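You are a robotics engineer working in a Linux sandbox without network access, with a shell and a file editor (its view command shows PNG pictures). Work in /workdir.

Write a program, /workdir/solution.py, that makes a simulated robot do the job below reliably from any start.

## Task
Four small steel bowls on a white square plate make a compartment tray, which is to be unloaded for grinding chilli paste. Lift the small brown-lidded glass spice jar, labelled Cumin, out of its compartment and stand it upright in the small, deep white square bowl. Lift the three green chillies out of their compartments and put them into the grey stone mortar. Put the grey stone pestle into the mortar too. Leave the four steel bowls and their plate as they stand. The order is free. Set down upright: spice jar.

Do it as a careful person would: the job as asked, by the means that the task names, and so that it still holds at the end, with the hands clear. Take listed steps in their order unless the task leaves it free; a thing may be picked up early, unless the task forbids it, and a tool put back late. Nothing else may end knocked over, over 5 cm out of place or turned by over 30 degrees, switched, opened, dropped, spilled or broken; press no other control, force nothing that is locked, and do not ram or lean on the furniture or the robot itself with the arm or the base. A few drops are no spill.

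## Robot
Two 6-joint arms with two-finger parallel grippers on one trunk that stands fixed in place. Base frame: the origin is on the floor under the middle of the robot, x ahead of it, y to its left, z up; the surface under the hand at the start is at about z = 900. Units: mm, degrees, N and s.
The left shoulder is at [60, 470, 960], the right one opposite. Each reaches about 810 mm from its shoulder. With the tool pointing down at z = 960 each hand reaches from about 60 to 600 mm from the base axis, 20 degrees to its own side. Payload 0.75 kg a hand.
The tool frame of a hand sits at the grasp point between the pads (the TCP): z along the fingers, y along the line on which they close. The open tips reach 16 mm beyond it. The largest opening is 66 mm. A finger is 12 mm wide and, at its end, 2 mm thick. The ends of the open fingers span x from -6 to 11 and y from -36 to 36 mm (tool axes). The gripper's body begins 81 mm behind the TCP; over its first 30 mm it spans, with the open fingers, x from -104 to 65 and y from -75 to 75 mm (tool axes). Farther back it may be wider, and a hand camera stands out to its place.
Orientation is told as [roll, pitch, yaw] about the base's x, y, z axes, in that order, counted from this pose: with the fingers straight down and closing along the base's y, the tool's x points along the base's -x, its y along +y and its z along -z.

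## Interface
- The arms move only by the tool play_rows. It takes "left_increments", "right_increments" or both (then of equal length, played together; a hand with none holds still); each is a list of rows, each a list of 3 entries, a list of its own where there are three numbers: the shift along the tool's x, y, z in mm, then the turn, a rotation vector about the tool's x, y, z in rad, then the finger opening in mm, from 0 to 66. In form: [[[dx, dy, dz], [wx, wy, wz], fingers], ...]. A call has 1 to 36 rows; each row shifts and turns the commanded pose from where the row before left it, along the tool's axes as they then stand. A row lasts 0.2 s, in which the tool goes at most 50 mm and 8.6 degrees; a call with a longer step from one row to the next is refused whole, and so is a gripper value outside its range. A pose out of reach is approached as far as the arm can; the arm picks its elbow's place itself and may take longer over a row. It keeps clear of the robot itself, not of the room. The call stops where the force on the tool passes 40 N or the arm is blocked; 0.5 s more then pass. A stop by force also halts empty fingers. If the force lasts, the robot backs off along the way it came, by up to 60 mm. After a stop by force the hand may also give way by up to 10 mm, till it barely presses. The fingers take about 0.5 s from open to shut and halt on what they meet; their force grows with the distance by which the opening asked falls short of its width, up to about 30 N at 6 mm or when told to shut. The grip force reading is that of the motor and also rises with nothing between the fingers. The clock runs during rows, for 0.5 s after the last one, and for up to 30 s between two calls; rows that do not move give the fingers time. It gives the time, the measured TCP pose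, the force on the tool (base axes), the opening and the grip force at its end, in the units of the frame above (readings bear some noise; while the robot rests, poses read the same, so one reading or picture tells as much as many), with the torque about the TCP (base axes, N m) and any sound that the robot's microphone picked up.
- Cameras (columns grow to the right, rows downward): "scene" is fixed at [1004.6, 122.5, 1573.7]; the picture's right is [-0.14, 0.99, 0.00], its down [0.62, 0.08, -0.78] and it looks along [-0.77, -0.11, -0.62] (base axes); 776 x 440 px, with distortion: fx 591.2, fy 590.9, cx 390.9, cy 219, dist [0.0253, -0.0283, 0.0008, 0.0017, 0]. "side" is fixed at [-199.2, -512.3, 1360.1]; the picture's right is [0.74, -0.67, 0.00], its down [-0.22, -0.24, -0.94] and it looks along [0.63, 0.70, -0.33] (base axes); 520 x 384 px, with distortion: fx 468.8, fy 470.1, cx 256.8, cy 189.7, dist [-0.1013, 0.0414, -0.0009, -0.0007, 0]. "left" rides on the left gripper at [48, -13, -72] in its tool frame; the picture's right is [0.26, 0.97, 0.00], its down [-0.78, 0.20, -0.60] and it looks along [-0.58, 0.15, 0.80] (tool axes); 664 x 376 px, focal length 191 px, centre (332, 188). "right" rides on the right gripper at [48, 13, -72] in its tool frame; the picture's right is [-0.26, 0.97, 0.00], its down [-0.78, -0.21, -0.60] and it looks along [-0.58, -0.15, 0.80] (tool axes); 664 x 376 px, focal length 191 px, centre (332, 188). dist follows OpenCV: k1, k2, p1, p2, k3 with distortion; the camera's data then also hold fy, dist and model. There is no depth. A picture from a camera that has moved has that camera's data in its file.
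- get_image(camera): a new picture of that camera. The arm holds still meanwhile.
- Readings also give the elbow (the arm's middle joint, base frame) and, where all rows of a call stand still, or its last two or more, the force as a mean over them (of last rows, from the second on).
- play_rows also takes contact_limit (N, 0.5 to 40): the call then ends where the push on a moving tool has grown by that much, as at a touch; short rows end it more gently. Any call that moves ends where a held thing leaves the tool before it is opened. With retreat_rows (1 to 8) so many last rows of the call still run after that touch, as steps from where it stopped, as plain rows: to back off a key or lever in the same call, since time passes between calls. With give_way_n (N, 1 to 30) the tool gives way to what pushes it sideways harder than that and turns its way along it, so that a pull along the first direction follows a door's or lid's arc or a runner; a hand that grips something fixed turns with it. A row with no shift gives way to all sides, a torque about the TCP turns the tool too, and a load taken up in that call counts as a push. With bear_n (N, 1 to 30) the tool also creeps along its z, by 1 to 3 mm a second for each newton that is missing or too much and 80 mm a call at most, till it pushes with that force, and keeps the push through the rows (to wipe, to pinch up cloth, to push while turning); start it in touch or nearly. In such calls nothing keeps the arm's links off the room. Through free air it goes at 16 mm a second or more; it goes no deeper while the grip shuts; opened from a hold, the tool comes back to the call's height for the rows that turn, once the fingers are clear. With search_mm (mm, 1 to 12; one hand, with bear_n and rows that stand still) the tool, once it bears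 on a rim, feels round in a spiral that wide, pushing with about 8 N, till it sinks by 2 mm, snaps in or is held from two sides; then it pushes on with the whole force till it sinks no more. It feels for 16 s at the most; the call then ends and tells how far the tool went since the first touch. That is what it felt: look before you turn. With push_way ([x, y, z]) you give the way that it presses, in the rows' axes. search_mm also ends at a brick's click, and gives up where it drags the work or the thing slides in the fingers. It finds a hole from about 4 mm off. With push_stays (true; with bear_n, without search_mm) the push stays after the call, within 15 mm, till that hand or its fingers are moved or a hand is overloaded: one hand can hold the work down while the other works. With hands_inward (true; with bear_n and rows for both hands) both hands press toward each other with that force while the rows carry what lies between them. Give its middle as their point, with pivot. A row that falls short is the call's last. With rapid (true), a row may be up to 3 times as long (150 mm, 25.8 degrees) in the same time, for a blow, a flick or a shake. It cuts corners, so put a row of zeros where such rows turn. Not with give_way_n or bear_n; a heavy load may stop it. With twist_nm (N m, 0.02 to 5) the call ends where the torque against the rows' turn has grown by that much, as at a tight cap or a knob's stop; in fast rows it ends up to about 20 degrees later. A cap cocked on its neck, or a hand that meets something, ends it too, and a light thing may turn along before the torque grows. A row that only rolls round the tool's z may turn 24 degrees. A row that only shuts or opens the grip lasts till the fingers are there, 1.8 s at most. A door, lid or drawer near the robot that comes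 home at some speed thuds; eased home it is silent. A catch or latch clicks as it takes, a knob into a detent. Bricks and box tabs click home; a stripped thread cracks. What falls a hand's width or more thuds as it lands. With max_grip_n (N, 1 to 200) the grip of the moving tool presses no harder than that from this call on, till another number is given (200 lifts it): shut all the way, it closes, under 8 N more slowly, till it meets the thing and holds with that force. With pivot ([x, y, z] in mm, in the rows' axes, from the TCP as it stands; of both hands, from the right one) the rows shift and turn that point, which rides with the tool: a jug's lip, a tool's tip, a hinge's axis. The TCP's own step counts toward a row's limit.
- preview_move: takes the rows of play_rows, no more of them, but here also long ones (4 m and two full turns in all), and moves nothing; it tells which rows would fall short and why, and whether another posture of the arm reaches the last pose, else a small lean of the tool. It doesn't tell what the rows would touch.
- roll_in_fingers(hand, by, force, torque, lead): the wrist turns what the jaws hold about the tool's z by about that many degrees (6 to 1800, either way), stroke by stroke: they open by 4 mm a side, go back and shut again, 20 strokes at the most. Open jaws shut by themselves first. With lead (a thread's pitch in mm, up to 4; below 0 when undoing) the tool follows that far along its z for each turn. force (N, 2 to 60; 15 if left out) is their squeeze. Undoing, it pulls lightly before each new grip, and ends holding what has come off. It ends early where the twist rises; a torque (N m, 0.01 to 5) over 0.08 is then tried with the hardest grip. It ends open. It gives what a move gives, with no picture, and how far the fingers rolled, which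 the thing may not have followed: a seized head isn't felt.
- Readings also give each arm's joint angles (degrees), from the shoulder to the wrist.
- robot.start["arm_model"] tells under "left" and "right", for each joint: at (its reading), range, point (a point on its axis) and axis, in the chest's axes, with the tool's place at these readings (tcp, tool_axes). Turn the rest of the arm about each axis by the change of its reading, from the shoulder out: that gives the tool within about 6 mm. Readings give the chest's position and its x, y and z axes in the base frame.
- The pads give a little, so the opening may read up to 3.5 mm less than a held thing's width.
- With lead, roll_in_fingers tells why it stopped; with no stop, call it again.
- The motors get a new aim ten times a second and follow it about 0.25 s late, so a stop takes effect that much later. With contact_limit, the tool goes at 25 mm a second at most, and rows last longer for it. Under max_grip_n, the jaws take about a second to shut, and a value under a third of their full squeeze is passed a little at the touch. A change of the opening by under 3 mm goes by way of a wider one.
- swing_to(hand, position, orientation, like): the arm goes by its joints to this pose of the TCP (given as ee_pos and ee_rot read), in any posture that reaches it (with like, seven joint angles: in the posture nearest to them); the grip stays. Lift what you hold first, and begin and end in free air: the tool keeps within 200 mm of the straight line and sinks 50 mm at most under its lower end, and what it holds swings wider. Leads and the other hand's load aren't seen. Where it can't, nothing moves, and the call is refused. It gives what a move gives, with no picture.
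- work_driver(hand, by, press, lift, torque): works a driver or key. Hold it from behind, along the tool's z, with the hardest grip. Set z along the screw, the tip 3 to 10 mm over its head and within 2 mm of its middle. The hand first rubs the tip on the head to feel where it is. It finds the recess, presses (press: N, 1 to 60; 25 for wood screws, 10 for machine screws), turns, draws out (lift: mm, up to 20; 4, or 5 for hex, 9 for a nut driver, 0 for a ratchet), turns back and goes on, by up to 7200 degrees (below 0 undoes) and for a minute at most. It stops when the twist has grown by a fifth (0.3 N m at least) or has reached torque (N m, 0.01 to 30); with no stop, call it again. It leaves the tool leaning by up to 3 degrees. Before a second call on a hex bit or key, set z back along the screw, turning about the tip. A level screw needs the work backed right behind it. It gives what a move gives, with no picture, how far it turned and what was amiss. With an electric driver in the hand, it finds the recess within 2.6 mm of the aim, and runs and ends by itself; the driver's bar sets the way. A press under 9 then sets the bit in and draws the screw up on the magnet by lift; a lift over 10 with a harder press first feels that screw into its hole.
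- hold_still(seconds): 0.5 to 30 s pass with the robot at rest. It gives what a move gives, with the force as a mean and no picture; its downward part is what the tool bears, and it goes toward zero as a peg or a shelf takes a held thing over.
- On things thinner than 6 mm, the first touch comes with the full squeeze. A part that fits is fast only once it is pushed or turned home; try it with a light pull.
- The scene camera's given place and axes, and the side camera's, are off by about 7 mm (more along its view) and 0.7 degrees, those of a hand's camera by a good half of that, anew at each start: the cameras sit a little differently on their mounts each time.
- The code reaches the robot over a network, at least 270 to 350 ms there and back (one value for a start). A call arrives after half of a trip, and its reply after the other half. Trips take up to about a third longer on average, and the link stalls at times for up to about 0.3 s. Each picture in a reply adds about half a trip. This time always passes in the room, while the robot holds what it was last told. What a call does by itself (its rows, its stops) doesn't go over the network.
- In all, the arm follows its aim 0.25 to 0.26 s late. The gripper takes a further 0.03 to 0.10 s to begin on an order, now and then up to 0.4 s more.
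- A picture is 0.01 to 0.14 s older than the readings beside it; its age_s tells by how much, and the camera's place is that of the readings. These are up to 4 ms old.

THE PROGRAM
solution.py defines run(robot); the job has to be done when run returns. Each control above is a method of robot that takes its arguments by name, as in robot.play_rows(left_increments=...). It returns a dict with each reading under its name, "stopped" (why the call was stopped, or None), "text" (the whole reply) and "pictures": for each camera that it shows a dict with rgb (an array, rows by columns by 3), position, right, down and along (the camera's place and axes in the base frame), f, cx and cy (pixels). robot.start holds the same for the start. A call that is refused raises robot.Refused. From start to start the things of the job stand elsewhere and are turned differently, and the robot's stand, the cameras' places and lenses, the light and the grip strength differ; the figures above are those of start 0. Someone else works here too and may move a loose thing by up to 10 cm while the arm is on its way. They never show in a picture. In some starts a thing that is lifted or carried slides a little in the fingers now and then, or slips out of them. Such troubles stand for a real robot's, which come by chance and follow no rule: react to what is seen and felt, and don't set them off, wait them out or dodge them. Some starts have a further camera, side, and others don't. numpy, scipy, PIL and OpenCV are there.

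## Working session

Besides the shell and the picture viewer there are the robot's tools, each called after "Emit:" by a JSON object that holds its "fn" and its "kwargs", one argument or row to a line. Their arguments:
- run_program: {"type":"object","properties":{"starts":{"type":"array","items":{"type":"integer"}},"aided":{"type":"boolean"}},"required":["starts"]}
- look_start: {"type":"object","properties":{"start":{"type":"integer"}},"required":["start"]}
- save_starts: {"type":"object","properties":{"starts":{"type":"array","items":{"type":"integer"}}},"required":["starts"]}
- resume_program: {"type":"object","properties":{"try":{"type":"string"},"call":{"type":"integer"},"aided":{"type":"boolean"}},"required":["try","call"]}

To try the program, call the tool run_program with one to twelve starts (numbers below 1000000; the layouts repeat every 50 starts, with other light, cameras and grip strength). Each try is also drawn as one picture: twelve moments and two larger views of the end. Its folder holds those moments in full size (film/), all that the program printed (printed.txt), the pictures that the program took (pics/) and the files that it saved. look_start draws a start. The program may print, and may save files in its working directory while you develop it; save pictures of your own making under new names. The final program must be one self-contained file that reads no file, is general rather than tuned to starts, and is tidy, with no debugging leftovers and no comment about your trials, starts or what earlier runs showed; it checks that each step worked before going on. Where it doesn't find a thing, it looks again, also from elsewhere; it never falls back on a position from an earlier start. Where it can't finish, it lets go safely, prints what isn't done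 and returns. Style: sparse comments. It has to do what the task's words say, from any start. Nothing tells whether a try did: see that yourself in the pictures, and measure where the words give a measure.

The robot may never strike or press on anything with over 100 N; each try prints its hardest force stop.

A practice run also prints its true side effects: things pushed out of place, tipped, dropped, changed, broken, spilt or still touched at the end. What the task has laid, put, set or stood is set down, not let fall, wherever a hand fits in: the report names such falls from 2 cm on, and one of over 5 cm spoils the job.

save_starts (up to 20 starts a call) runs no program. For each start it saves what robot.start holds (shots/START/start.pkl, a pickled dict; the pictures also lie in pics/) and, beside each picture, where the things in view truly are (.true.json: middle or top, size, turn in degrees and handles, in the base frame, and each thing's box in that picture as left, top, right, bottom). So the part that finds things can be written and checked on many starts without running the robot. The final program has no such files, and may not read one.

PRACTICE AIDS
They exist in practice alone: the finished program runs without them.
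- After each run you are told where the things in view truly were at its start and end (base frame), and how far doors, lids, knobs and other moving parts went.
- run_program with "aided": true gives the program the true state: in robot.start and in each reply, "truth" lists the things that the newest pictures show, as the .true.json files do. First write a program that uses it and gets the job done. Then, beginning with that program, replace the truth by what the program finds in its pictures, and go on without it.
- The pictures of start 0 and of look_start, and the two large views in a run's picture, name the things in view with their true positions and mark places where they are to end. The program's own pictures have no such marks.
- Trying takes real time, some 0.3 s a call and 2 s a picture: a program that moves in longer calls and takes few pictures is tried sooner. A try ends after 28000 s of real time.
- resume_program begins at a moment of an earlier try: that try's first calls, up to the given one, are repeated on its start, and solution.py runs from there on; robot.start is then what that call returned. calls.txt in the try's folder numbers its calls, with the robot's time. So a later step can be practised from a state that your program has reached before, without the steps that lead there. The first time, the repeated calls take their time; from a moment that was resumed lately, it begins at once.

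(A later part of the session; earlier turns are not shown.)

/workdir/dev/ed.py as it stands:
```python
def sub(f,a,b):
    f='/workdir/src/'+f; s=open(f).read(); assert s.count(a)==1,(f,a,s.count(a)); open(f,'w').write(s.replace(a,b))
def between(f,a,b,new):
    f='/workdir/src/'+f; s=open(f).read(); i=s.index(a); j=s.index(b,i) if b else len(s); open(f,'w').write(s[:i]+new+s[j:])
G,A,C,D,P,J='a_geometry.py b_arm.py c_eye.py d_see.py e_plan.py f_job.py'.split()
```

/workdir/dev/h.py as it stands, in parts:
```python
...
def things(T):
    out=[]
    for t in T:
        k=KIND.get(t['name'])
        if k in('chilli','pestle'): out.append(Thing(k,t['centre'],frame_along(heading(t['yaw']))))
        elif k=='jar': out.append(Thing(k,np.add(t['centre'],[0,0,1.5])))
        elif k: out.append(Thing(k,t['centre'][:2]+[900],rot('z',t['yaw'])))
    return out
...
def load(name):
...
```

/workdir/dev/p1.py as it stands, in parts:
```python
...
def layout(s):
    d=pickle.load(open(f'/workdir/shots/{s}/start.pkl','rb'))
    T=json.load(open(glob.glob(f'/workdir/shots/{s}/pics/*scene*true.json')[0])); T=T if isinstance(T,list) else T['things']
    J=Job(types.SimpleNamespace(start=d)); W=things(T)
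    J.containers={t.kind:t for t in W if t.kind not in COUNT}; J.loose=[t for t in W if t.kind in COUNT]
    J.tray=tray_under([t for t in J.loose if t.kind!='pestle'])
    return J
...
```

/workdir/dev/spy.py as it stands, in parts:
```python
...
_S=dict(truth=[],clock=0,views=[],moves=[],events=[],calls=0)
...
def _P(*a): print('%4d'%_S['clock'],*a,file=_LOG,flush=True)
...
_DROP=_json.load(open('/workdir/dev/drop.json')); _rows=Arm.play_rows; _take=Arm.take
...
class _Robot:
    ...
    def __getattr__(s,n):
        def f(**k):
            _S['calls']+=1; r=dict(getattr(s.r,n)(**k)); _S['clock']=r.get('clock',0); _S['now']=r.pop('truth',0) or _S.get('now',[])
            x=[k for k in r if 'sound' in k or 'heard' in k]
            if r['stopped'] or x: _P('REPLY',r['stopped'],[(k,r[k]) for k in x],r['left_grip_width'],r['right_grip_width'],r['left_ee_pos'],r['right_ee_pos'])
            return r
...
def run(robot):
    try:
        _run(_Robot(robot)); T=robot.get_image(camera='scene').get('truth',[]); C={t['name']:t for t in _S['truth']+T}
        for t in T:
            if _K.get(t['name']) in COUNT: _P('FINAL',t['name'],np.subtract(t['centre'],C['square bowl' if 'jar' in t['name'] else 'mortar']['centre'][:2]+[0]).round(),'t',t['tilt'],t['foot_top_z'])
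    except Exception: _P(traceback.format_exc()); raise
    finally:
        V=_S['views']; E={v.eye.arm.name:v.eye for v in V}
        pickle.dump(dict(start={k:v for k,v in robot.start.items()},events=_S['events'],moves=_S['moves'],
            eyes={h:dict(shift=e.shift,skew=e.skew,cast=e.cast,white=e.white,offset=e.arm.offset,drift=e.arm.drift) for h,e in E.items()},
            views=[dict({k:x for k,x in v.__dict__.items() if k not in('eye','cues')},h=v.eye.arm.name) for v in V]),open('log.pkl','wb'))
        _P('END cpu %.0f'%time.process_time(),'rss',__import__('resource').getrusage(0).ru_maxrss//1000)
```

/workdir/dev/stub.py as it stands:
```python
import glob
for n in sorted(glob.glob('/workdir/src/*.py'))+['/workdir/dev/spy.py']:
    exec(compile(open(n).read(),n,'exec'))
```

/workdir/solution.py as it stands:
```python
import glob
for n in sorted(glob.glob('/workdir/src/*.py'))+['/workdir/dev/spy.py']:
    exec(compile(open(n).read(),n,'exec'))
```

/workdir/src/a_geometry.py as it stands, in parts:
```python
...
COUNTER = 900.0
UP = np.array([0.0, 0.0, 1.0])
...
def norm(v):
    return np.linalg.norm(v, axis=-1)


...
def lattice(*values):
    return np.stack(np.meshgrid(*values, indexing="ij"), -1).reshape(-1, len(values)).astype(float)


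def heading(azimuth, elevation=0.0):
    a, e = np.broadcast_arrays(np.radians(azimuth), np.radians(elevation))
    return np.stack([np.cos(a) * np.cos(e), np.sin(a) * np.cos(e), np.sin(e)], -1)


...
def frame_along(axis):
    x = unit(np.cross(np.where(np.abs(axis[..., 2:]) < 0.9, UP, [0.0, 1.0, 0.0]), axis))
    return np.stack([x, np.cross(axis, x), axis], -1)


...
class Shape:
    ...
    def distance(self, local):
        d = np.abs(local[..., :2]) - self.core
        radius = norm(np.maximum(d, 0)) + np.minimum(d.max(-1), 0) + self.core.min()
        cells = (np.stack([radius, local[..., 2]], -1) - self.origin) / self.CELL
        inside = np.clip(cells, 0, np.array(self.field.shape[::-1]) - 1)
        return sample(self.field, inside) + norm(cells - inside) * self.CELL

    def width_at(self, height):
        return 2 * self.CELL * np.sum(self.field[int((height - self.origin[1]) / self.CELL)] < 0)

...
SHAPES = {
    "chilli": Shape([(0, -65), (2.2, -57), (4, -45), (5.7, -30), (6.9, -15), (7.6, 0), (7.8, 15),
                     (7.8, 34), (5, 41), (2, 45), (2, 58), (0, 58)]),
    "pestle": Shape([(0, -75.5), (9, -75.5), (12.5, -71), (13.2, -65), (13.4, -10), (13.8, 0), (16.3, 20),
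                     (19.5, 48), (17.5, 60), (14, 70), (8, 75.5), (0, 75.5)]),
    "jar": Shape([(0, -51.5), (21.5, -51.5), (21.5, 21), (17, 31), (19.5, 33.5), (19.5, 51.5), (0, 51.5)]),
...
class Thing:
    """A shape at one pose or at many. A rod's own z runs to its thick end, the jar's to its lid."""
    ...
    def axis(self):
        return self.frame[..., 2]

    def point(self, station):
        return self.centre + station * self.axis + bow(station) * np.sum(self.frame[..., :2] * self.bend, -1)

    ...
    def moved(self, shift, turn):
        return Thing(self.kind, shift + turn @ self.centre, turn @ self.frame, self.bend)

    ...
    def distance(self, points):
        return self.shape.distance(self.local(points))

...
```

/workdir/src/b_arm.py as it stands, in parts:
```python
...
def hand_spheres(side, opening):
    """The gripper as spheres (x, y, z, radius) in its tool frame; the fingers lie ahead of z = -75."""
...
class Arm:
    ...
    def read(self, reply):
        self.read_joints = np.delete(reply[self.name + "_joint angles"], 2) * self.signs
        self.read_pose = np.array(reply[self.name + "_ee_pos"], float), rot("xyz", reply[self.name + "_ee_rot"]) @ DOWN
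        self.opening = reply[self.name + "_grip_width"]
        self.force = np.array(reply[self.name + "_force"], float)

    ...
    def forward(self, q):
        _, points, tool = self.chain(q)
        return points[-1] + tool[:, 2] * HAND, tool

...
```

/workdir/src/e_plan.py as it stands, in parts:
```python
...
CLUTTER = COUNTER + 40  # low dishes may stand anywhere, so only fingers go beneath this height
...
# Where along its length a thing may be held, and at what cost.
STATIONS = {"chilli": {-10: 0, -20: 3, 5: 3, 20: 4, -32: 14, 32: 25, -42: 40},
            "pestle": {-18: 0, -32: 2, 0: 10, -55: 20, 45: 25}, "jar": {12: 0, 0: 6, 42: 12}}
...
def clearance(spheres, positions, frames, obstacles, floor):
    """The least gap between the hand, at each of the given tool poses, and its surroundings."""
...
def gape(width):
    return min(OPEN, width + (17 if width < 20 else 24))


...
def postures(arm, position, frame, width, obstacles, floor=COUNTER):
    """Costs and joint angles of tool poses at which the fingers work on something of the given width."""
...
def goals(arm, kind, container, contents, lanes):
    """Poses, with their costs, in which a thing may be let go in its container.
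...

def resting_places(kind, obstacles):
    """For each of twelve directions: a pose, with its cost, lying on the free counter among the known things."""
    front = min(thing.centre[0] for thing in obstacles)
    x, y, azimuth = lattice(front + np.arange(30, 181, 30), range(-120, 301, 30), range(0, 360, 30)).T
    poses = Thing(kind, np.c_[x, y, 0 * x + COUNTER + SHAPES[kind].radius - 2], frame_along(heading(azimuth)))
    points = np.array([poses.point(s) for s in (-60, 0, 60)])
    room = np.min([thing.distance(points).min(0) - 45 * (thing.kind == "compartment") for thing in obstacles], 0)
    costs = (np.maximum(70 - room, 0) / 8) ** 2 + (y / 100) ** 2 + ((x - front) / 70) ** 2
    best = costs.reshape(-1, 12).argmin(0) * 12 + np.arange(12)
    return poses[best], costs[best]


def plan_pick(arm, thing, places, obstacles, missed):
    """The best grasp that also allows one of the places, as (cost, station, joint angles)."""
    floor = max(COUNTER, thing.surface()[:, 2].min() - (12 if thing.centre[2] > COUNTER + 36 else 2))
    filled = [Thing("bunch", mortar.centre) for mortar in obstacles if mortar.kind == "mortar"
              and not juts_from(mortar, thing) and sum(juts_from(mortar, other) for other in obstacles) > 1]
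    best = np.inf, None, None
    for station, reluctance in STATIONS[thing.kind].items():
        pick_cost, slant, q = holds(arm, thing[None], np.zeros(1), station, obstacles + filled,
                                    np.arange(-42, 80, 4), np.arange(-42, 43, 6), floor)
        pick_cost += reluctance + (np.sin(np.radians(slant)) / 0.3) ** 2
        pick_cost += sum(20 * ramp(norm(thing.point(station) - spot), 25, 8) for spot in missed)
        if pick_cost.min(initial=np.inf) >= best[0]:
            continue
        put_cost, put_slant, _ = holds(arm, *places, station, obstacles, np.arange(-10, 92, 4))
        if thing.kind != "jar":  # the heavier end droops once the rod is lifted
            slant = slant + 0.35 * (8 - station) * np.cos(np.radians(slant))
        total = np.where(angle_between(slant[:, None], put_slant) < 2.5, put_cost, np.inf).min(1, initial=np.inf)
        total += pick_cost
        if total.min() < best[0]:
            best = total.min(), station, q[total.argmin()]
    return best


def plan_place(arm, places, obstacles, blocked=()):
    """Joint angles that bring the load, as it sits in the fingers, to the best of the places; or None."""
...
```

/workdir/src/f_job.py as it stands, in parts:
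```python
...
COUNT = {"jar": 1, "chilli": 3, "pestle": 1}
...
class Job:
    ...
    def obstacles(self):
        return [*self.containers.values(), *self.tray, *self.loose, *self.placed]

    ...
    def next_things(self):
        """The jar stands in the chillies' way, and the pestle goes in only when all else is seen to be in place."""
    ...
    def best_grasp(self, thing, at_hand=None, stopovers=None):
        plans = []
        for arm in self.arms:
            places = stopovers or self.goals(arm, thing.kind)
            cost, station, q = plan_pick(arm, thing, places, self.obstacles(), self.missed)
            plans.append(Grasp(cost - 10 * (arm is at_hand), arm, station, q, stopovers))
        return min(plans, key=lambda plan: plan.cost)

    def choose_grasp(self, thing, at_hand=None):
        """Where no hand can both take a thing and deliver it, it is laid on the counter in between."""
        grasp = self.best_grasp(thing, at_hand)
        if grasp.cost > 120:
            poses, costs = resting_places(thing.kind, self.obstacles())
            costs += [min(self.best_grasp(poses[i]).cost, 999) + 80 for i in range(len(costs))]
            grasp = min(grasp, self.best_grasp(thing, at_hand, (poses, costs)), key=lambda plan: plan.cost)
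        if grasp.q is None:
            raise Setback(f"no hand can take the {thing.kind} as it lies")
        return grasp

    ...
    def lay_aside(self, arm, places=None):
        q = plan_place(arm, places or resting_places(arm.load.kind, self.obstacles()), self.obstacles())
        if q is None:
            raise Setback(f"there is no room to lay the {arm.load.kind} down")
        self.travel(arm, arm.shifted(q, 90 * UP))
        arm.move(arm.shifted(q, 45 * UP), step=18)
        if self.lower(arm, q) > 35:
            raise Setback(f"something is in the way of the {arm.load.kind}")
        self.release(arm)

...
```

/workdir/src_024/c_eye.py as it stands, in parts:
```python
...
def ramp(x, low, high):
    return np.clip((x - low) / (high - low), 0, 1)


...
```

Emit:
{"fn": "run_program", "kwargs": {
  "starts": [200]
}}

```text
start 200: the program ran to its end; ended at 1680 s after 610 calls; force stops 0; side effects: chilli was dropped, not set down; chilli was dropped, not set down; chilli was let fall 25 cm into its place; chilli was let fall 14 cm into its place; picture: runs/026_start200/film.png
truly, at the start (base frame, mm): spice jar middle [403.0, -73.0, 957.0], turned -90.0 degrees; square bowl middle [326.0, 71.0, 929.0], turned 1.0 degrees; chilli middle [403.0, -167.0, 949.0], turned -90.0 degrees; mortar middle [521.0, 117.0, 945.0], turned -89.0 degrees; chilli middle [497.0, -73.0, 949.0], turned -90.0 degrees; chilli middle [497.0, -167.0, 949.0], turned -90.0 degrees; pestle middle [371.0, 267.0, 919.0], turned 107.0 degrees; lid middle [403.0, -73.0, 1001.0], turned -90.0 degrees; socket switch middle [532.0, -680.0, 1109.0], turned to 8.0 degrees (shut -8.0, open 8.0); peeled garlic clove middle [560.0, -428.0, 908.0]; mixer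 plug middle [610.0, -673.0, 1110.0], turned -180.0 degrees; garlic bowl middle [570.0, -430.0, 912.0], turned -90.0 degrees; small steel bowl middle [403.0, -73.0, 921.0], turned -90.0 degrees; peeled garlic clove middle [580.0, -431.0, 908.0]; small steel bowl middle [403.0, -167.0, 921.0], turned -90.0 degrees; small steel bowl middle [497.0, -73.0, 921.0], turned -90.0 degrees
truly, at the end (base frame, mm): spice jar middle [321.0, 74.0, 953.0], turned -89.0 degrees; square bowl middle [326.0, 71.0, 929.0], turned 1.0 degrees; chilli middle [403.0, -167.0, 949.0], turned -90.0 degrees; mortar middle [521.0, 117.0, 945.0], turned -89.0 degrees; chilli middle [592.0, 86.0, 906.0], turned 27.0 degrees; chilli middle [541.0, 108.0, 961.0], turned -147.0 degrees; pestle middle [512.0, 126.0, 999.0], turned -41.0 degrees; socket switch middle [532.0, -680.0, 1109.0], turned to 8.0 degrees (shut -8.0, open 8.0); mixer plug middle [610.0, -673.0, 1110.0], turned -180.0 degrees; peeled garlic clove middle [560.0, -428.0, 908.0]; garlic bowl middle [570.0, -430.0, 912.0], turned -90.0 degrees; peeled garlic clove middle [580.0, -431.0, 908.0]; chilli paste bowl middle [585.0, 297.0, 918.0], turned -90.0 degrees; measuring jug middle [650.0, 635.0, 972.0], turned -110.0 degrees; square plate middle [645.0, 356.0, 908.0], turned -85.0 degrees; small steel bowl middle [403.0, -167.0, 921.0], turned -90.0 degrees
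truly, parts that move: socket switch turns from -8 (shut) to 8 (open) degrees: 8 at the start, 8 to 8 on the way, 8 at the end; top right counter unit drawer slides from 0 (shut) to 475 (open) mm: 0 at the start, 0 to 0 on the way, 0 at the end; left counter cupboard door turns from 0 (shut) to 108 (open) degrees: 0 at the start, 0 to 0 on the way, 0 at the end
the right hand cannot bring the chilli into the mortar
the right hand cannot bring the chilli into the mortar
there is no room to lay the chilli down
no hand can take the chilli as it lies
no hand can take the chilli as it lies
no hand can take the chilli as it lies
no hand can take the chilli as it lies
no hand can take the chilli as it lies
no hand can take the chilli as it lies
no hand can take the chilli as it lies
Not done: a chilli is not known to be in the mortar.
Not done: a chilli is not known to be in the mortar.
```

View /workdir/runs/026_start200/film.png

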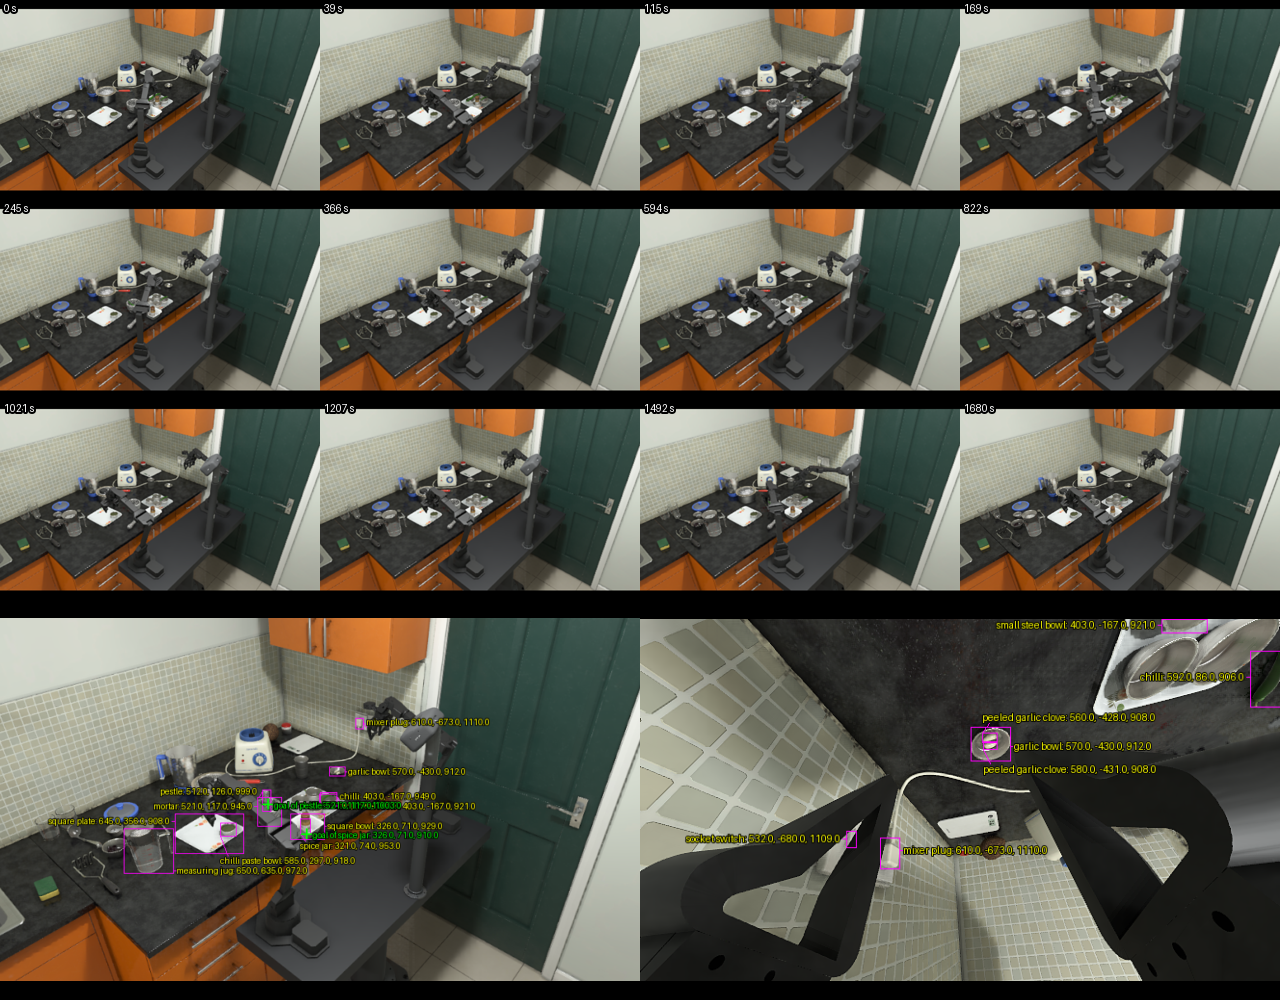

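```bash
cd /workdir; ls runs/026_start200 runs/026_start200/pics | head -30; wc -l runs/026_start200/calls.txt; sed -n 60,70p runs/026_start200/calls.txt | cut -c1-200; cp dev/stub.py solution.py
```

```text
runs/026_start200:
calls.txt
film
film.png
pics
printed.txt
solution.py

runs/026_start200/pics:
000_left.json
000_left.png
000_right.json
000_right.png
000_scene.json
000_scene.png
000_side.json
000_side.png
007_right.json
007_right.png
009_right.json
009_right.png
012_right.json
012_right.png
015_right.json
015_right.png
017_right.json
017_right.png
020_right.json
020_right.png
022_right.json
610 runs/026_start200/calls.txt
60 138.3 s play_rows
61 140.6 s play_rows
62 143.4 s play_rows
63 150.1 s play_rows
64 153.3 s play_rows
65 153.8 s get_image
66 157.9 s play_rows
67 158.3 s get_image
68 165.5 s play_rows
69 165.9 s get_image
70 168.8 s play_rows
```

```bash
cd /workdir && python - <<'EOF'
s=open('dev/spy.py').read()
s=s.replace("""            x=[k for k in r if 'sound'""","""            if _S['clock']>_DROP.get('until',1e9): raise TimeoutError
            x=[k for k in r if 'sound'""")
s=s.replace("    except Exception: _P(traceback","    except TimeoutError: _P('CUT')\n    except Exception: _P(traceback")
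open('dev/spy.py','w').write(s)
EOF
echo '{"seed":0,"rows":[5,40],"most":2,"jar":0,"chilli":0,"pestle":0,"until":480}' > dev/drop.json
```

```text
(no output)
```

Emit:
{"fn": "run_program", "kwargs": {
  "starts": [200],
  "aided": true
}}

```text
start 200: the program ran to its end; ended at 481 s after 185 calls; force stops 0; side effects: chilli is still touched; picture: runs/027_start200/film.png
truly, at the start (base frame, mm): spice jar middle [403.0, -73.0, 957.0], turned -90.0 degrees; square bowl middle [326.0, 71.0, 929.0], turned 1.0 degrees; chilli middle [403.0, -167.0, 949.0], turned -90.0 degrees; mortar middle [521.0, 117.0, 945.0], turned -89.0 degrees; chilli middle [497.0, -73.0, 949.0], turned -90.0 degrees; chilli middle [497.0, -167.0, 949.0], turned -90.0 degrees; pestle middle [371.0, 267.0, 919.0], turned 107.0 degrees; lid middle [403.0, -73.0, 1001.0], turned -90.0 degrees; socket switch middle [532.0, -680.0, 1109.0], turned to 8.0 degrees (shut -8.0, open 8.0); peeled garlic clove middle [560.0, -428.0, 908.0]; mixer plug middle [610.0, -673.0, 1110.0], turned -180.0 degrees; garlic bowl middle [570.0, -430.0, 912.0], turned -90.0 degrees; small steel bowl middle [403.0, -73.0, 921.0], turned -90.0 degrees; peeled garlic clove middle [580.0, -431.0, 908.0]; small steel bowl middle [403.0, -167.0, 921.0], turned -90.0 degrees; small steel bowl middle [497.0, -73.0, 921.0], turned -90.0 degrees
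truly, at the end (base frame, mm): spice jar middle [321.0, 76.0, 953.0], turned -89.0 degrees; square bowl middle [326.0, 71.0, 929.0], turned 1.0 degrees; chilli middle [494.0, 88.0, 978.0], turned 46.0 degrees; mortar middle [521.0, 117.0, 945.0], turned -89.0 degrees; chilli middle [542.0, 100.0, 968.0], turned -152.0 degrees; chilli middle [511.0, 134.0, 961.0], turned -117.0 degrees; pestle middle [531.0, 123.0, 999.0], turned -39.0 degrees; chilli paste bowl middle [585.0, 297.0, 918.0], turned -90.0 degrees; lid middle [321.0, 76.0, 997.0], turned -89.0 degrees; small steel bowl middle [506.0, -80.0, 921.0], turned -88.0 degrees; small steel bowl middle [403.0, -73.0, 921.0], turned -90.0 degrees; square plate middle [450.0, -120.0, 908.0], turned -90.0 degrees; small steel bowl middle [400.0, -168.0, 921.0], turned -107.0 degrees; square plate middle [645.0, 356.0, 908.0], turned -85.0 degrees; strainer middle [797.0, 106.0, 976.0], turned -139.0 degrees; small steel bowl middle [503.0, -185.0, 921.0], turned -92.0 degrees
truly, parts that move: socket switch turns from -8 (shut) to 8 (open) degrees: 8 at the start, 8 to 8 on the way, 8 at the end; top right counter unit drawer slides from 0 (shut) to 475 (open) mm: 0 at the start, 0 to 0 on the way, 0 at the end; left counter cupboard door turns from 0 (shut) to 108 (open) degrees: 0 at the start, 0 to 0 on the way, 0 at the end
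```

```bash
cd /workdir && W=200 dev/L 027_start200 0 480 "move pick\|find bowl" | head -70
```

```text
 81 find mortar v17/12 0.37 mortar(512,104,900) err[-9,-13,0]
 81 find pestle v17/12 | 0.46 pestle(360,259,921) az106 el1 err[-11,-8,2] y107 t0 z900-939 | 0.28 
 81 find jar v17/12 | 0.32 jar(385,-72,971) az-7 el64 err[-18,1,14] y-90 t0 z907-1007 | 0.03 
 81 right [-0. -0.3 0.4 0.1 -0.9 0.3] [-5.7 -5.7 -1.7]
 81 left [ 1. 1.4 -1.9 -4.1 3.7 -1.7] [5.5 5.5 0.2]
 81 find mortar v17/12 0.46 mortar(517,110,900) err[-4,-7,0]
 81 find jar v17/12 | 0.61 jar(397,-80,960) az0 el90 err[-6,-7,3] y-90 t0 z907-1007 | 0.05 
 81 find chilli v17/12 | 0.75 chilli(494,-81,943) az-87 el1 err[-3,-8,-6] y-90 t1 z938-961 | 0.75 chilli(496,-175,945) az-85 el-5 err[-1,-8,-4] y-90 t1 z939-958 | 0.66 chilli(400,-177,950) az-87 el-6 
 81 find pestle v17/12 | 0.62 pestle(366,264,921) az106 el2 err[-5,-3,2] y107 t0 z900-939
 81 STOCK doubt 0 loose ['jar', 'chilli', 'chilli', 'chilli', 'pestle'] placed []
 81 PICK jar(397,-80,960) az0 el90 err[-6,-7,3] y-90 t0 z907-1007 call 40 rss 294
 81 plan left 6 12 [-59. 31. 75. 0. 24. 0.] 0.1s
 106 inspect v19 0.73 jar(395,-79,958) az0 el90 err[-8,-6,1] y-90 t0 z907-1007 0.87/1.0 0.85/1.0
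 106 plan left -4 12 [-59. 31. 76. 0. 23. -0.] 0.1s
 110 pick v20 0.76 jar(399,-81,957) az83 el89 err[-4,-8,0] y-90 t0 z907-1007 0.82/1.0 0.77/1.0 0.90/0.9
 114 pick v21 0.76 jar(401,-85,955) az101 el89 err[-2,-12,-2] y-90 t0 z907-1007 0.76/1.0 0.88/0.9 0.82/1.0
 120 grip 0.0 -> 38.8 [403.7 -84.5 972.1]
 122 check_load v22 0.13 jar(398,-82,1015) az-36 el89 err[-4,-11,-1] y-90 t1 z965-1066 0.13/0.6
 122 place [-58. 4. 118. -2. 10. 3.] [324.6 65.1 968.2] jar(322,65,951) az-24 el88
 128 check_load v24 0.11 jar(325,64,1052) az46 el89 err[0,-15,8] y-89 t1 z993-1094 0.13/0.7
 143 place [-58. 4. 118. -2. 10. 3.] [324.6 65.1 968.2] jar(322,65,951) az-24 el88
 154 move lower miss [ 1.8 -0.3 3.5] g 38.8 F8
 154 lowered short 3 err [ 3. -12. 1.] z [903.0, 1004.0] call 66
 158 grip 52.8 -> 53.1 [325.7 64.4 971.4]
 163 RELEASED jar err [ 3. -12. 1.] z [903.0, 1004.0] moved [0. 0. 0.] z [903.0, 1003.0]
 163 PICK chilli(496,-175,945) az-85 el-5 err[-1,-8,-4] y-90 t2 z939-959 call 70 rss 294
 163 plan right 82 -42 [ 31. 36. 59. 19. 76. -66.] 3.9s
 179 inspect v29 0.79 chilli(493,-178,949) az-88 el-1 err[-4,-11,0] y-90 t2 z939-959 0.92/1.0 0.91/1.0
 179 plan right 76 -32 [ 40. 34. 61. -7. 76. -50.] 4.0s
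 186 pick v30 0.82 chilli(494,-175,947) az-89 el0 err[-3,-8,-2] y-90 t2 z939-959 0.91/1.0 0.88/1.0 0.90/0.7
 189 pick v31 0.81 chilli(494,-176,947) az-89 el-1 err[-3,-9,-2] y-90 t2 z939-959 0.88/1.0 0.90/0.7 0.83/0.8
 196 grip 0.0 -> 10.2 [ 492. -143.3 947.4]
 199 check_load v32 0.47 chilli(493,-182,1013) az-82 el-3 err[-2,-16,-4] y-96 t159 z985-1048 0.75/0.4
 199 place [53. 50. 48. -3. 10. 3.] [ 508.1 129. 1009.1] chilli(504,120,973) az-105 el-72
 204 check_load v34 0.00 chilli(498,112,1086) az-83 el-78 err[-1,-8,-7] y-127 t124 z1036-1150 -0.04/0.3
 204 aside v33 1.00/0.4 chilli(496,114,1099) az-115 el-57 err[-3,-6,6] y-127 t124 z1036-1150
 204 find mortar v33/1 0.28 mortar(522,110,900) err[1,-7,0]
 204 place [53. 50. 48. -3. 10. 3.] [ 508.1 129. 1009.1] chilli(504,120,973) az-105 el-72
 211 move lower miss [ 0.7 -0.2 7.1] g 10.1 F11
 211 lowered short 7 err [-3. -8. -9.] z [937.0, 1041.0] call 89
 215 grip 24.1 -> 24.4 [ 509.1 129. 1016. ]
 222 RELEASED chilli err [-3. -8. -9.] z [937.0, 1041.0] moved [ 10. 3. -30.] z [913.0, 1004.0]
 222 PICK chilli(494,-81,943) az-87 el1 err[-1,-14,-3] y-93 t13 z928-964 call 93 rss 387
 222 plan left 52 -10 [-52. 47. 48. -0. 43. 43.] 4.7s
 243 inspect v36 0.85 chilli(487,-73,941) az-91 el-2 err[-8,-6,-5] y-93 t13 z928-964 0.98/1.0 1.00/1.0
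 243 plan left 55 -10 [-52. 41. 60. -1. 32. 52.] 8.3s
 255 pick v37 0.85 chilli(487,-74,941) az-91 el0 err[-8,-7,-5] y-93 t13 z928-964 0.99/1.0 0.98/1.0 0.87/1.0
 259 pick v38 0.88 chilli(488,-76,939) az-94 el2 err[-7,-9,-7] y-93 t13 z928-964 0.88/1.0 0.92/1.0 0.94/1.0
 265 grip 0.0 -> 14.6 [484.3 -65.7 944.6]
 267 check_load v39 0.69 chilli(486,-80,1007) az-99 el12 err[-7,-12,-7] y-92 t7 z1000-1028 0.93/0.6
 267 place [-38. 26. 76. -1. 41. 165.] [533.6 103. 982. ] chilli(533,101,966) az169 el-57
 279 check_load v41 0.68 chilli(533,100,1077) az164 el-54 err[-5,-4,-12] y179 t70 z1027-1151 0.93/0.6
 279 aside v40 0.15/0.4 chilli(535,101,1088) az177 el-70 err[-3,-3,-1] y179 t70 z1027-1151
 279 find mortar v40/1 0.17 mortar(519,117,900) err[-2,0,0]
 279 place [-38. 26. 75. -1. 42. 163.] [535.7 101.5 984.8] chilli(535,99,971) az168 el-53
 286 move lower miss [1.3 0.6 2.6] g 14.5 F8
 286 lowered short 2 err [-4. -3. -9.] z [921.0, 1044.0] call 113
 290 grip 28.5 -> 28.2 [536.6 102.1 986.2]
 295 RELEASED chilli err [-4. -3. -9.] z [921.0, 1044.0] moved [ 6. 4. -11.] z [914.0, 1030.0]
 295 PICK chilli(400,-177,950) az-87 el-6 err[-3,-10,1] y-90 t2 z939-960 call 117 rss 526
 295 plan right 56 -32 [ 49. 34. 60. -11. 97. -44.] 7.8s
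 319 inspect v43 0.85 chilli(400,-177,950) az-89 el0 err[-3,-10,1] y-90 t2 z939-960 0.98/1.0 1.00/1.0
 319 plan right 52 -32 [ 55. 40. 55. -27. 104. -34.] 8.2s
 331 pick v44 0.88 chilli(401,-178,949) az-89 el-2 err[-2,-11,0] y-90 t2 z939-960 0.98/1.0 0.99/1.0 0.96/0.6
 335 pick v45 0.85 chilli(401,-178,948) az-90 el0 err[-2,-11,-1] y-90 t2 z939-960 0.94/1.0 0.93/0.6 0.91/0.9
 340 grip 0.0 -> 9.4 [ 399.6 -140.4 948.8]
 342 check_load v46 0.18 chilli(402,-179,1010) az-87 el-6 err[-4,-9,1] y-89 t171 z992-1026 0.32/0.6
 342 place [53. 38. 68. 3. 4. -4.] [ 483.3 86. 1009.7] chilli(490,92,973) az55 el-79
 349 check_load v48 0.22 chilli(485,82,1086) az40 el-71 err[-7,-10,-3] y47 t73 z1027-1151 0.31/0.5
 349 aside v47 0.80/0.5 chilli(491,90,1088) az35 el-76 err[-1,-2,-1] y47 t73 z1027-1151
```

```bash
cd /workdir/dev && export OMP_NUM_THREADS=1 OPENBLAS_NUM_THREADS=1 && cat > b1.py <<'EOF'
from h import *
for n in sys.argv[1:]:
    A,E,V,L=load(n); known=[]; out=n
    for v in V:
        for t in v.truth:
            if t['name']!='small steel bowl': continue
            c=np.array(t['centre']); k=[i for i,u in enumerate(known) if norm(u-c)<45]
            if not k: known.append(c)
            elif norm(known[k[0]]-c)>2.5: out+=' | v%d t%d %s%s'%(v.id,v.clock,known[k[0]][:2].astype(int),(c-known[k[0]])[:2].astype(int)); known[k[0]]=c
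    print(out)
EOF
python b1.py 027_start200 025_start160 025_start166 025_start167; cd ..; awk '$1>=70 && $1<=104' runs/026_start200/calls.txt | awk '{printf "%s:%s%s ", $1,$2,substr($4,1,1)}'; ls runs/026_start200/pics/*.png | sed 's/.*\///' | awk -F_ '$1>=68 && $1<=106' | tr '\n' ' '
```

```text
027_start200 | v32 t199 [ 497 -167][  6 -18] | v32 t199 [497 -73][-2  4] | v39 t267 [495 -69][ 11 -11] | v46 t342 [ 403 -167][-3 -1]
025_start160 | v36 t260 [547 -73][14 -9]
025_start166 | v36 t256 [547 -73][ 11 -10]
025_start167
70:168.8p 71:169.1g 72:171.3p 73:173.6p 74:175.9p 75:176.2g 76:182.8p 77:183.2g 78:183.8g 79:186.3p 80:188.8p 81:192.3p 82:195.0p 83:198.5p 84:205.4p 85:205.8g 86:208.1p 87:208.5g 88:211.6p 89:212.1g 90:214.7p 91:215.1g 92:218.8p 93:219.2g 94:222.9p 95:223.3g 96:227.4p 97:231.6p 98:232.0g 99:234.2p 100:234.7g 101:237.8p 102:238.2g 103:240.9p 104:241.3g 068_left.png 070_right.png 071_left.png 083_right.png 085_right.png 088_right.png 091_right.png 095_right.png 098_left.png 099_right.png 
```

```bash
cd /workdir && awk '$1>=44 && $1<=70' runs/026_start200/calls.txt | awk '{printf "%s:%s%s ", $1,$2,substr($4,1,1)}'; ls runs/026_start200/pics/*.png | sed 's/.*\///' | awk -F_ '$1>=40 && $1<=72' | tr '\n' ' '; ls runs/026_start200/film; cat runs/026_start200/pics/070_right.json | head -c 600
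```

```text
44:107.4p 45:107.8g 46:111.0p 47:111.4g 48:114.5p 49:114.9g 50:118.2p 51:120.2p 52:123.0p 53:123.3g 54:128.2p 55:128.6g 56:129.2g 57:131.4p 58:134.7p 59:136.5p 60:138.3p 61:140.6p 62:143.4p 63:150.1p 64:153.3p 65:153.8g 66:157.9p 67:158.3g 68:165.5p 69:165.9g 70:168.8p 041_left.png 044_left.png 046_left.png 049_left.png 051_left.png 055_left.png 058_left.png 060_left.png 063_left.png 068_left.png 070_right.png 071_left.png 00_0s.png
01_39s.png
02_115s.png
03_169s.png
04_245s.png
05_366s.png
06_594s.png
07_822s.png
08_1021s.png
09_1207s.png
10_1492s.png
11_1680s.png
{"position": [204.3, -151.7, 1214.6], "right": [-0.7813, 0.6057, 0.1506], "down": [0.2892, 0.1375, 0.9473], "along": [0.5531, 0.7837, -0.2826], "f": 191.2, "cx": 332.0, "cy": 188.0, "age_s": 0.027}
```

```bash
cd /workdir && python - <<'EOF'
import glob,cv2,numpy as np
calls=[int(l.split()[0]) for l in open('runs/026_start200/calls.txt') if 'get_image' in l]
pics=[p for p in sorted(glob.glob('runs/026_start200/pics/*.png')) if '/000_' not in p]
m=dict(zip(calls,pics)); print(len(calls),len(pics),[m[c][-14:] for c in (69,71,75,77,78)])
ims=[cv2.imread(m[c])[:,110:554] for c in (69,71,75,77,78,85)]
cv2.imwrite('dev/g1.png',np.vstack([np.hstack(ims[:3]),np.hstack(ims[3:])]))
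EOF
```

```text
273 273 ['/088_right.png', '/091_right.png', '/095_right.png', 's/098_left.png', '/099_right.png']
```

View /workdir/dev/g1.png

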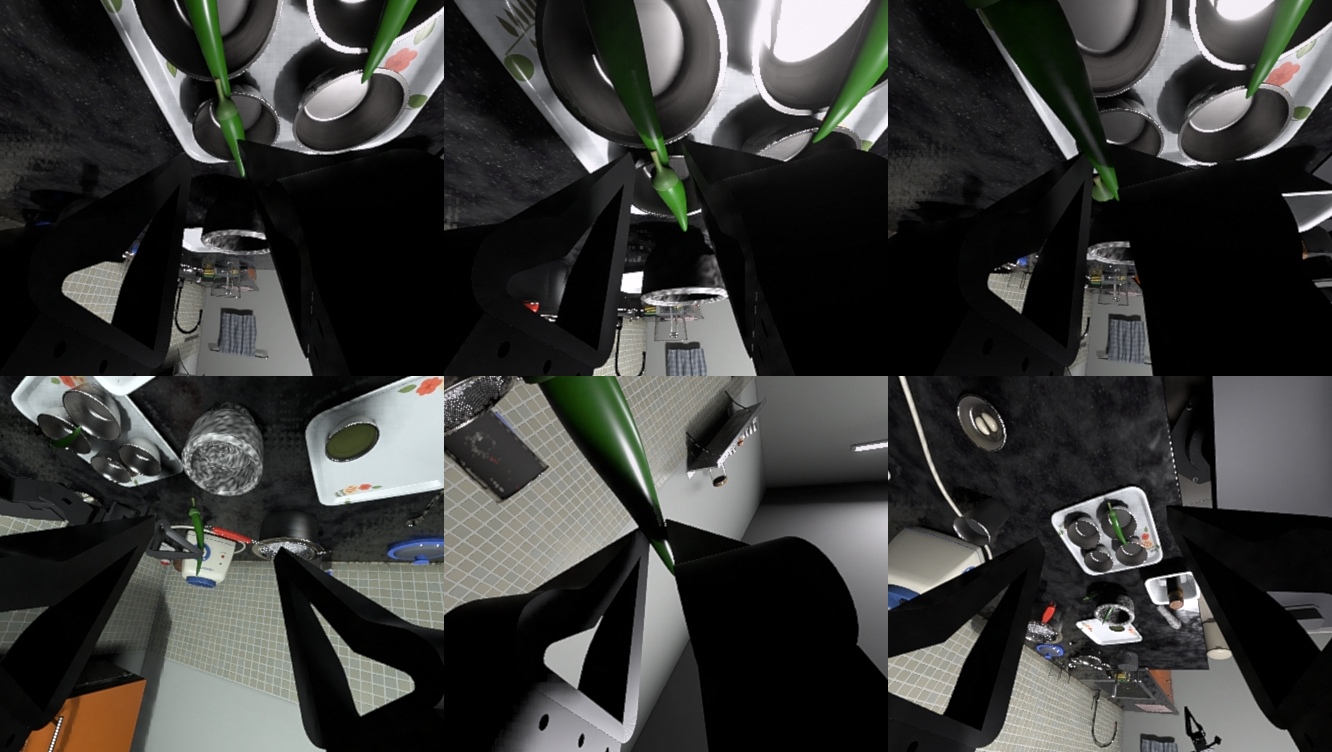

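```bash
cd /workdir/dev && export OMP_NUM_THREADS=1 OPENBLAS_NUM_THREADS=1 && cat > p2.py <<'EOF'
from p1 import *
import h
ALL=dict(STATIONS['chilli'])
for s in map(int,sys.argv[1:]):
    J=layout(s); things=J.next_things(); jar=things[0]; J.loose.remove(jar); J.placed.append(Thing('jar',J.containers['bowl'].centre+53*UP))
    t=things[1]; J.loose.remove(t); a=J.arms[0]; out='%d d%d'%(s,norm((J.containers['mortar'].centre-a.shoulder)[:2]))
    for st in (-20,5,20,32):
        STATIONS['chilli']={st:ALL[st]}
        c,_,q=plan_pick(a,t,J.goals(a,'chilli'),J.obstacles(),[])
        if q is None: out+=' |s%d -'%st; continue
        p,f=a.forward(q); a.load=t.moved(-f.T@p,f.T); a.opening=t.shape.width_at(st)-1; r=plan_place(a,J.goals(a,t.kind),J.obstacles())
        pc=postures(a,p[None],f[None],a.opening+1,J.obstacles())[0][0]
        if r is None: out+=' |NOPLACE'; continue
        P,F=a.forward(r); u=a.load.moved(P,F); m=J.containers['mortar']
        gap=clearance(hand_spheres(1,gape(a.opening+1)),P[None],F[None],[m],0)[0]
        out+=' |s%d c%d pick%d slant%d tilt%d el%d gap%d z%d r%d'%(st,c,pc,np.degrees(np.arcsin(a.load.axis[2])),np.degrees(np.arccos(-F[2,2])),r[2],gap,u.centre[2]-900,norm((u.centre-m.centre)[:2]))
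    print(out)
EOF
python p2.py 0 9 10 13 16 17; python - <<'EOF'
import pickle; d=pickle.load(open('/workdir/shots/0/start.pkl','rb')); print(d['arm_model']['right']['range'])
EOF
```

```text
0 d746 |s-20 c129 pick54 slant28 tilt64 el47 gap6 z74 r0 |s5 - |s20 c73 pick21 slant1 tilt76 el46 gap1 z78 r21 |s32 c95 pick47 slant-15 tilt70 el54 gap8 z79 r22
9 d734 |s-20 c60 pick20 slant-2 tilt70 el48 gap1 z69 r18 |s5 - |s20 c54 pick19 slant-2 tilt66 el48 gap5 z76 r16 |s32 c94 pick47 slant-13 tilt70 el55 gap8 z79 r33
10 d747 |s-20 - |s5 - |s20 c90 pick30 slant-43 tilt61 el53 gap6 z78 r15 |s32 c95 pick47 slant-14 tilt70 el53 gap8 z79 r21
13 d731 |s-20 c57 pick19 slant-1 tilt67 el45 gap2 z69 r19 |s5 - |s20 c51 pick18 slant-6 tilt64 el46 gap8 z76 r8 |s32 c94 pick47 slant-15 tilt67 el56 gap8 z78 r21
16 d766 |s-20 - |s5 - |s20 c95 pick26 slant-36 tilt64 el52 gap6 z79 r26 |s32 c99 pick50 slant2 tilt88 el51 gap4 z79 r33
17 d747 |s-20 c129 pick54 slant28 tilt63 el47 gap6 z74 r0 |s5 - |s20 c86 pick25 slant6 tilt76 el48 gap2 z82 r17 |s32 c95 pick48 slant-12 tilt72 el53 gap8 z79 r32
[[-175.0, 175.0], [-104.0, 70.0], [0.0, 0.0], [2.0, 178.0], [-175.0, 175.0], [-105.0, 126.0], [-175.0, 175.0]]
```

```bash
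cd /workdir/dev && export OMP_NUM_THREADS=1 OPENBLAS_NUM_THREADS=1 && cat > p3.py <<'EOF'
from p1 import *
for s in range(20):
    J=layout(s); p=J.tray[-1].centre; m=J.containers['mortar'].centre; b=J.containers['bowl'].centre; k=[t for t in J.loose if t.kind=='pestle'][0].centre
    print(s,p[:2].astype(int),(m-p)[:2].astype(int),(b-p)[:2].astype(int),(k-p)[:2].astype(int),end=' ; ' if s%2==0 else '\n')
for s,xy in ((16,(564,130)),(16,(575,135)),(16,(585,145))):
    J=layout(s); J.containers['mortar'].centre[:2]=xy; things=J.next_things(); jar=things[0]; J.loose.remove(jar); J.placed.append(Thing('jar',J.containers['bowl'].centre+53*UP))
    for t in things[1:4]:
        J.loose.remove(t); g=J.best_grasp(t); print(xy,'%d'%norm((J.containers['mortar'].centre-J.arms[0].shoulder)[:2]),t.centre[:2],g.arm.name,'%.0f'%g.cost,g.station)
EOF
python p3.py
```

```text
0 [ 450 -120] [ 71 237] [-124  191] [-79 387] ; 1 [ 450 -170] [ 54 229] [-140  264] [-68 441]
2 [ 450 -170] [ 42 230] [-137  233] [-45 467] ; 3 [ 450 -170] [ 69 208] [-114  227] [-53 443]
4 [ 450 -170] [ 68 200] [-138  240] [-79 394] ; 5 [ 450 -170] [ 62 210] [-143  267] [-31 466]
6 [ 450 -170] [ 46 248] [-126  198] [-62 465] ; 7 [ 450 -170] [ 36 257] [-105  220] [-123  371]
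8 [ 500 -170] [ 40 220] [-124  239] [-46 399] ; 9 [ 500 -170] [ 64 234] [-127  257] [-83 415]
10 [ 500 -120] [ 38 225] [-130  212] [-59 397] ; 11 [ 500 -220] [ 53 219] [-120  232] [-28 420]
12 [ 500 -220] [ 56 232] [-115  251] [-101  433] ; 13 [ 450 -120] [ 50 234] [-105  220] [-14 411]
14 [ 450 -170] [ 63 198] [-101  210] [ -7 504] ; 15 [ 450 -170] [ 65 244] [-123  201] [-126  391]
16 [ 500 -120] [ 53 237] [-124  237] [-37 434] ; 17 [ 450 -120] [ 56 250] [-131  259] [-43 454]
18 [ 450 -270] [ 67 195] [-132  232] [-35 440] ; 19 [ 450 -270] [ 57 220] [-94 206] [-76 488]
(564, 130) 783 [ 547. -167.] right 96 -42
(564, 130) 783 [547. -73.] left 55 -10
(564, 130) 783 [ 453. -167.] right 74 -32
(575, 135) 794 [ 547. -167.] right 102 -42
(575, 135) 794 [547. -73.] left 56 -10
(575, 135) 794 [ 453. -167.] left 77 -20
(585, 145) 808 [ 547. -167.] right 113 -42
(585, 145) 808 [547. -73.] left 54 -10
(585, 145) 808 [ 453. -167.] left 78 -20
```

```bash
cd /workdir/dev && export OMP_NUM_THREADS=1 OPENBLAS_NUM_THREADS=1 && python - <<'EOF'
from ed import *
sub(P,'''{-10: 0, -20: 3, 5: 3, 20: 4, -32: 14, 32: 25, -42: 40}''','''{-10: 0, -20: 3, 5: 3, 20: 4, 28: 12, -32: 45, 35: 45, -42: 90}''')
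sub(P,'''        pick_cost += sum(20 * ramp(norm(thing.point(station) - spot), 25, 8) for spot in missed)
''','''        pick_cost += sum(20 * ramp(norm(thing.point(station) - spot), 25, 8) for spot in missed)
        for other in (other for other in obstacles if other.kind == "chilli"):  # the pads might catch that one too
            pick_cost += 150 * ramp(other.distance(thing.point(station)[None]), 22, 8)
''')
EOF
sed -i 's/^for s in range(20):/for s in range(0):/' p3.py; sed -i 's/((16,(564,130))/((16,(553,117)),(16,(564,130))/' p3.py; python p3.py
```

```text
(553, 117) 766 [ 547. -167.] right 85 28
(553, 117) 766 [547. -73.] left 55 -10
(553, 117) 766 [ 453. -167.] right 62 28
(564, 130) 783 [ 547. -167.] right 91 28
(564, 130) 783 [547. -73.] left 55 -10
(564, 130) 783 [ 453. -167.] right 66 28
(575, 135) 794 [ 547. -167.] right 96 28
(575, 135) 794 [547. -73.] left 56 -10
(575, 135) 794 [ 453. -167.] right 70 28
(585, 145) 808 [ 547. -167.] right 105 28
(585, 145) 808 [547. -73.] left 54 -10
(585, 145) 808 [ 453. -167.] left 78 -20
```

```bash
cd /workdir/dev && export OMP_NUM_THREADS=1 OPENBLAS_NUM_THREADS=1 && python - <<'EOF'
from ed import *
between(P,'def resting_places(','def plan_pick(','''def resting_places(kind, obstacles, near_y):
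    """For each of twelve directions: the best pose, with its cost, in which a thing may lie for a while."""
    front = min(thing.centre[0] for thing in obstacles)
    spots = lattice(front + np.arange(30, 181, 30), range(-420, 421, 30), [COUNTER + SHAPES[kind].radius - 2])
    if kind == "chilli":
        spots = np.array([*spots, *(thing.centre + 46 * UP for thing in obstacles if thing.kind == "compartment")])
    centres = np.repeat(spots, 12, 0)
    poses = Thing(kind, centres, frame_along(heading(30 * np.arange(len(centres)))))
    points = np.array([poses.point(s) for s in (-60, 0, 60)])
    costs = ((centres[:, 1] - near_y) / 100) ** 2 + ((centres[:, 0] - front) / 70) ** 2
    for thing in obstacles:
        margin = np.where(centres[:, 2] < CLUTTER, *{"compartment": (115, -9), "plate": (70, 0)}.get(thing.kind, (70, 45)))
        costs += (np.maximum(margin - thing.distance(points).min(0), 0) / 8) ** 2
    best = costs.reshape(-1, 12).argmin(0) * 12 + np.arange(12)
    return poses[best], costs[best]


''')
sub(J,'resting_places(thing.kind, self.obstacles())','resting_places(thing.kind, self.obstacles(), 0)')
sub(J,'''        q = plan_place(arm, places or resting_places(arm.load.kind, self.obstacles()), self.obstacles())
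''','''        places = places or resting_places(arm.load.kind, self.obstacles(), -250 * arm.side)
        q = plan_place(arm, places, self.obstacles())
''')
EOF
cat > p4.py <<'EOF'
from p1 import *
for s,xy in ((16,(600,170)),(0,(560,220))):
    J=layout(s); J.containers['mortar'].centre[:2]=xy; things=J.next_things(); jar=things[0]; J.loose.remove(jar); J.placed.append(Thing('jar',J.containers['bowl'].centre+53*UP))
    for t in things[1:4]:
        J.loose.remove(t); t0=time.process_time()
        try: g=J.choose_grasp(t)
        except Setback as e: print(e); continue
        print(xy,t.centre[:2],g.arm.name,'%.0f'%g.cost,g.station,g.stopovers and (g.stopovers[0].centre[:4,:2].ravel(),g.stopovers[1]),'%.0fs'%(time.process_time()-t0))
    for k in COUNT:
        print(k,[(resting_places(k,J.obstacles(),y)[0].centre[0],resting_places(k,J.obstacles(),y)[1][0].round()) for y in (-250,0,250)])
EOF
python p4.py | sed 's/array//g; s/np.float64//g'
```

```text
(600, 170) [ 547. -167.] right 128 -10 (([453., -73., 453., -73., 453., -73., 496., 150.]), ([126., 127., 147., 114., 125., 122., 143., 133., 123., 115., 119., 114.])) 30s
(600, 170) [547. -73.] left 52 -10 None 2s
(600, 170) [ 453. -167.] left 78 -20 None 2s
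jar [(([ 406., -330.,  920.]), (1.0)), (([ 406., -330.,  920.]), (11.0)), (([406., 420., 920.]), (3.0))]
chilli [(([ 406., -330.,  906.]), (1.0)), (([453., -73., 946.]), (2.0)), (([406., 420., 906.]), (3.0))]
pestle [(([ 406., -330.,  918.]), (1.0)), (([ 406., -330.,  918.]), (11.0)), (([406., 420., 918.]), (3.0))]
(560, 220) [ 497. -167.] right 112 -10 (([506.,  90., 403., -73., 403., -73., 446., 120.]), ([ 99., 123., 126., 109., 122., 117., 118., 123., 120., 106., 110., 105.])) 37s
(560, 220) [497. -73.] left 35 -10 None 2s
(560, 220) [ 403. -167.] left 43 -10 None 1s
jar [(([ 356., -330.,  920.]), (1.0)), (([506.,  90., 920.]), (8.0)), (([356., 420., 920.]), (3.0))]
chilli [(([ 356., -330.,  906.]), (1.0)), (([403., -73., 946.]), (2.0)), (([356., 420., 906.]), (3.0))]
pestle [(([ 356., -330.,  918.]), (1.0)), (([506.,  90., 918.]), (8.0)), (([356., 420., 918.]), (3.0))]
```

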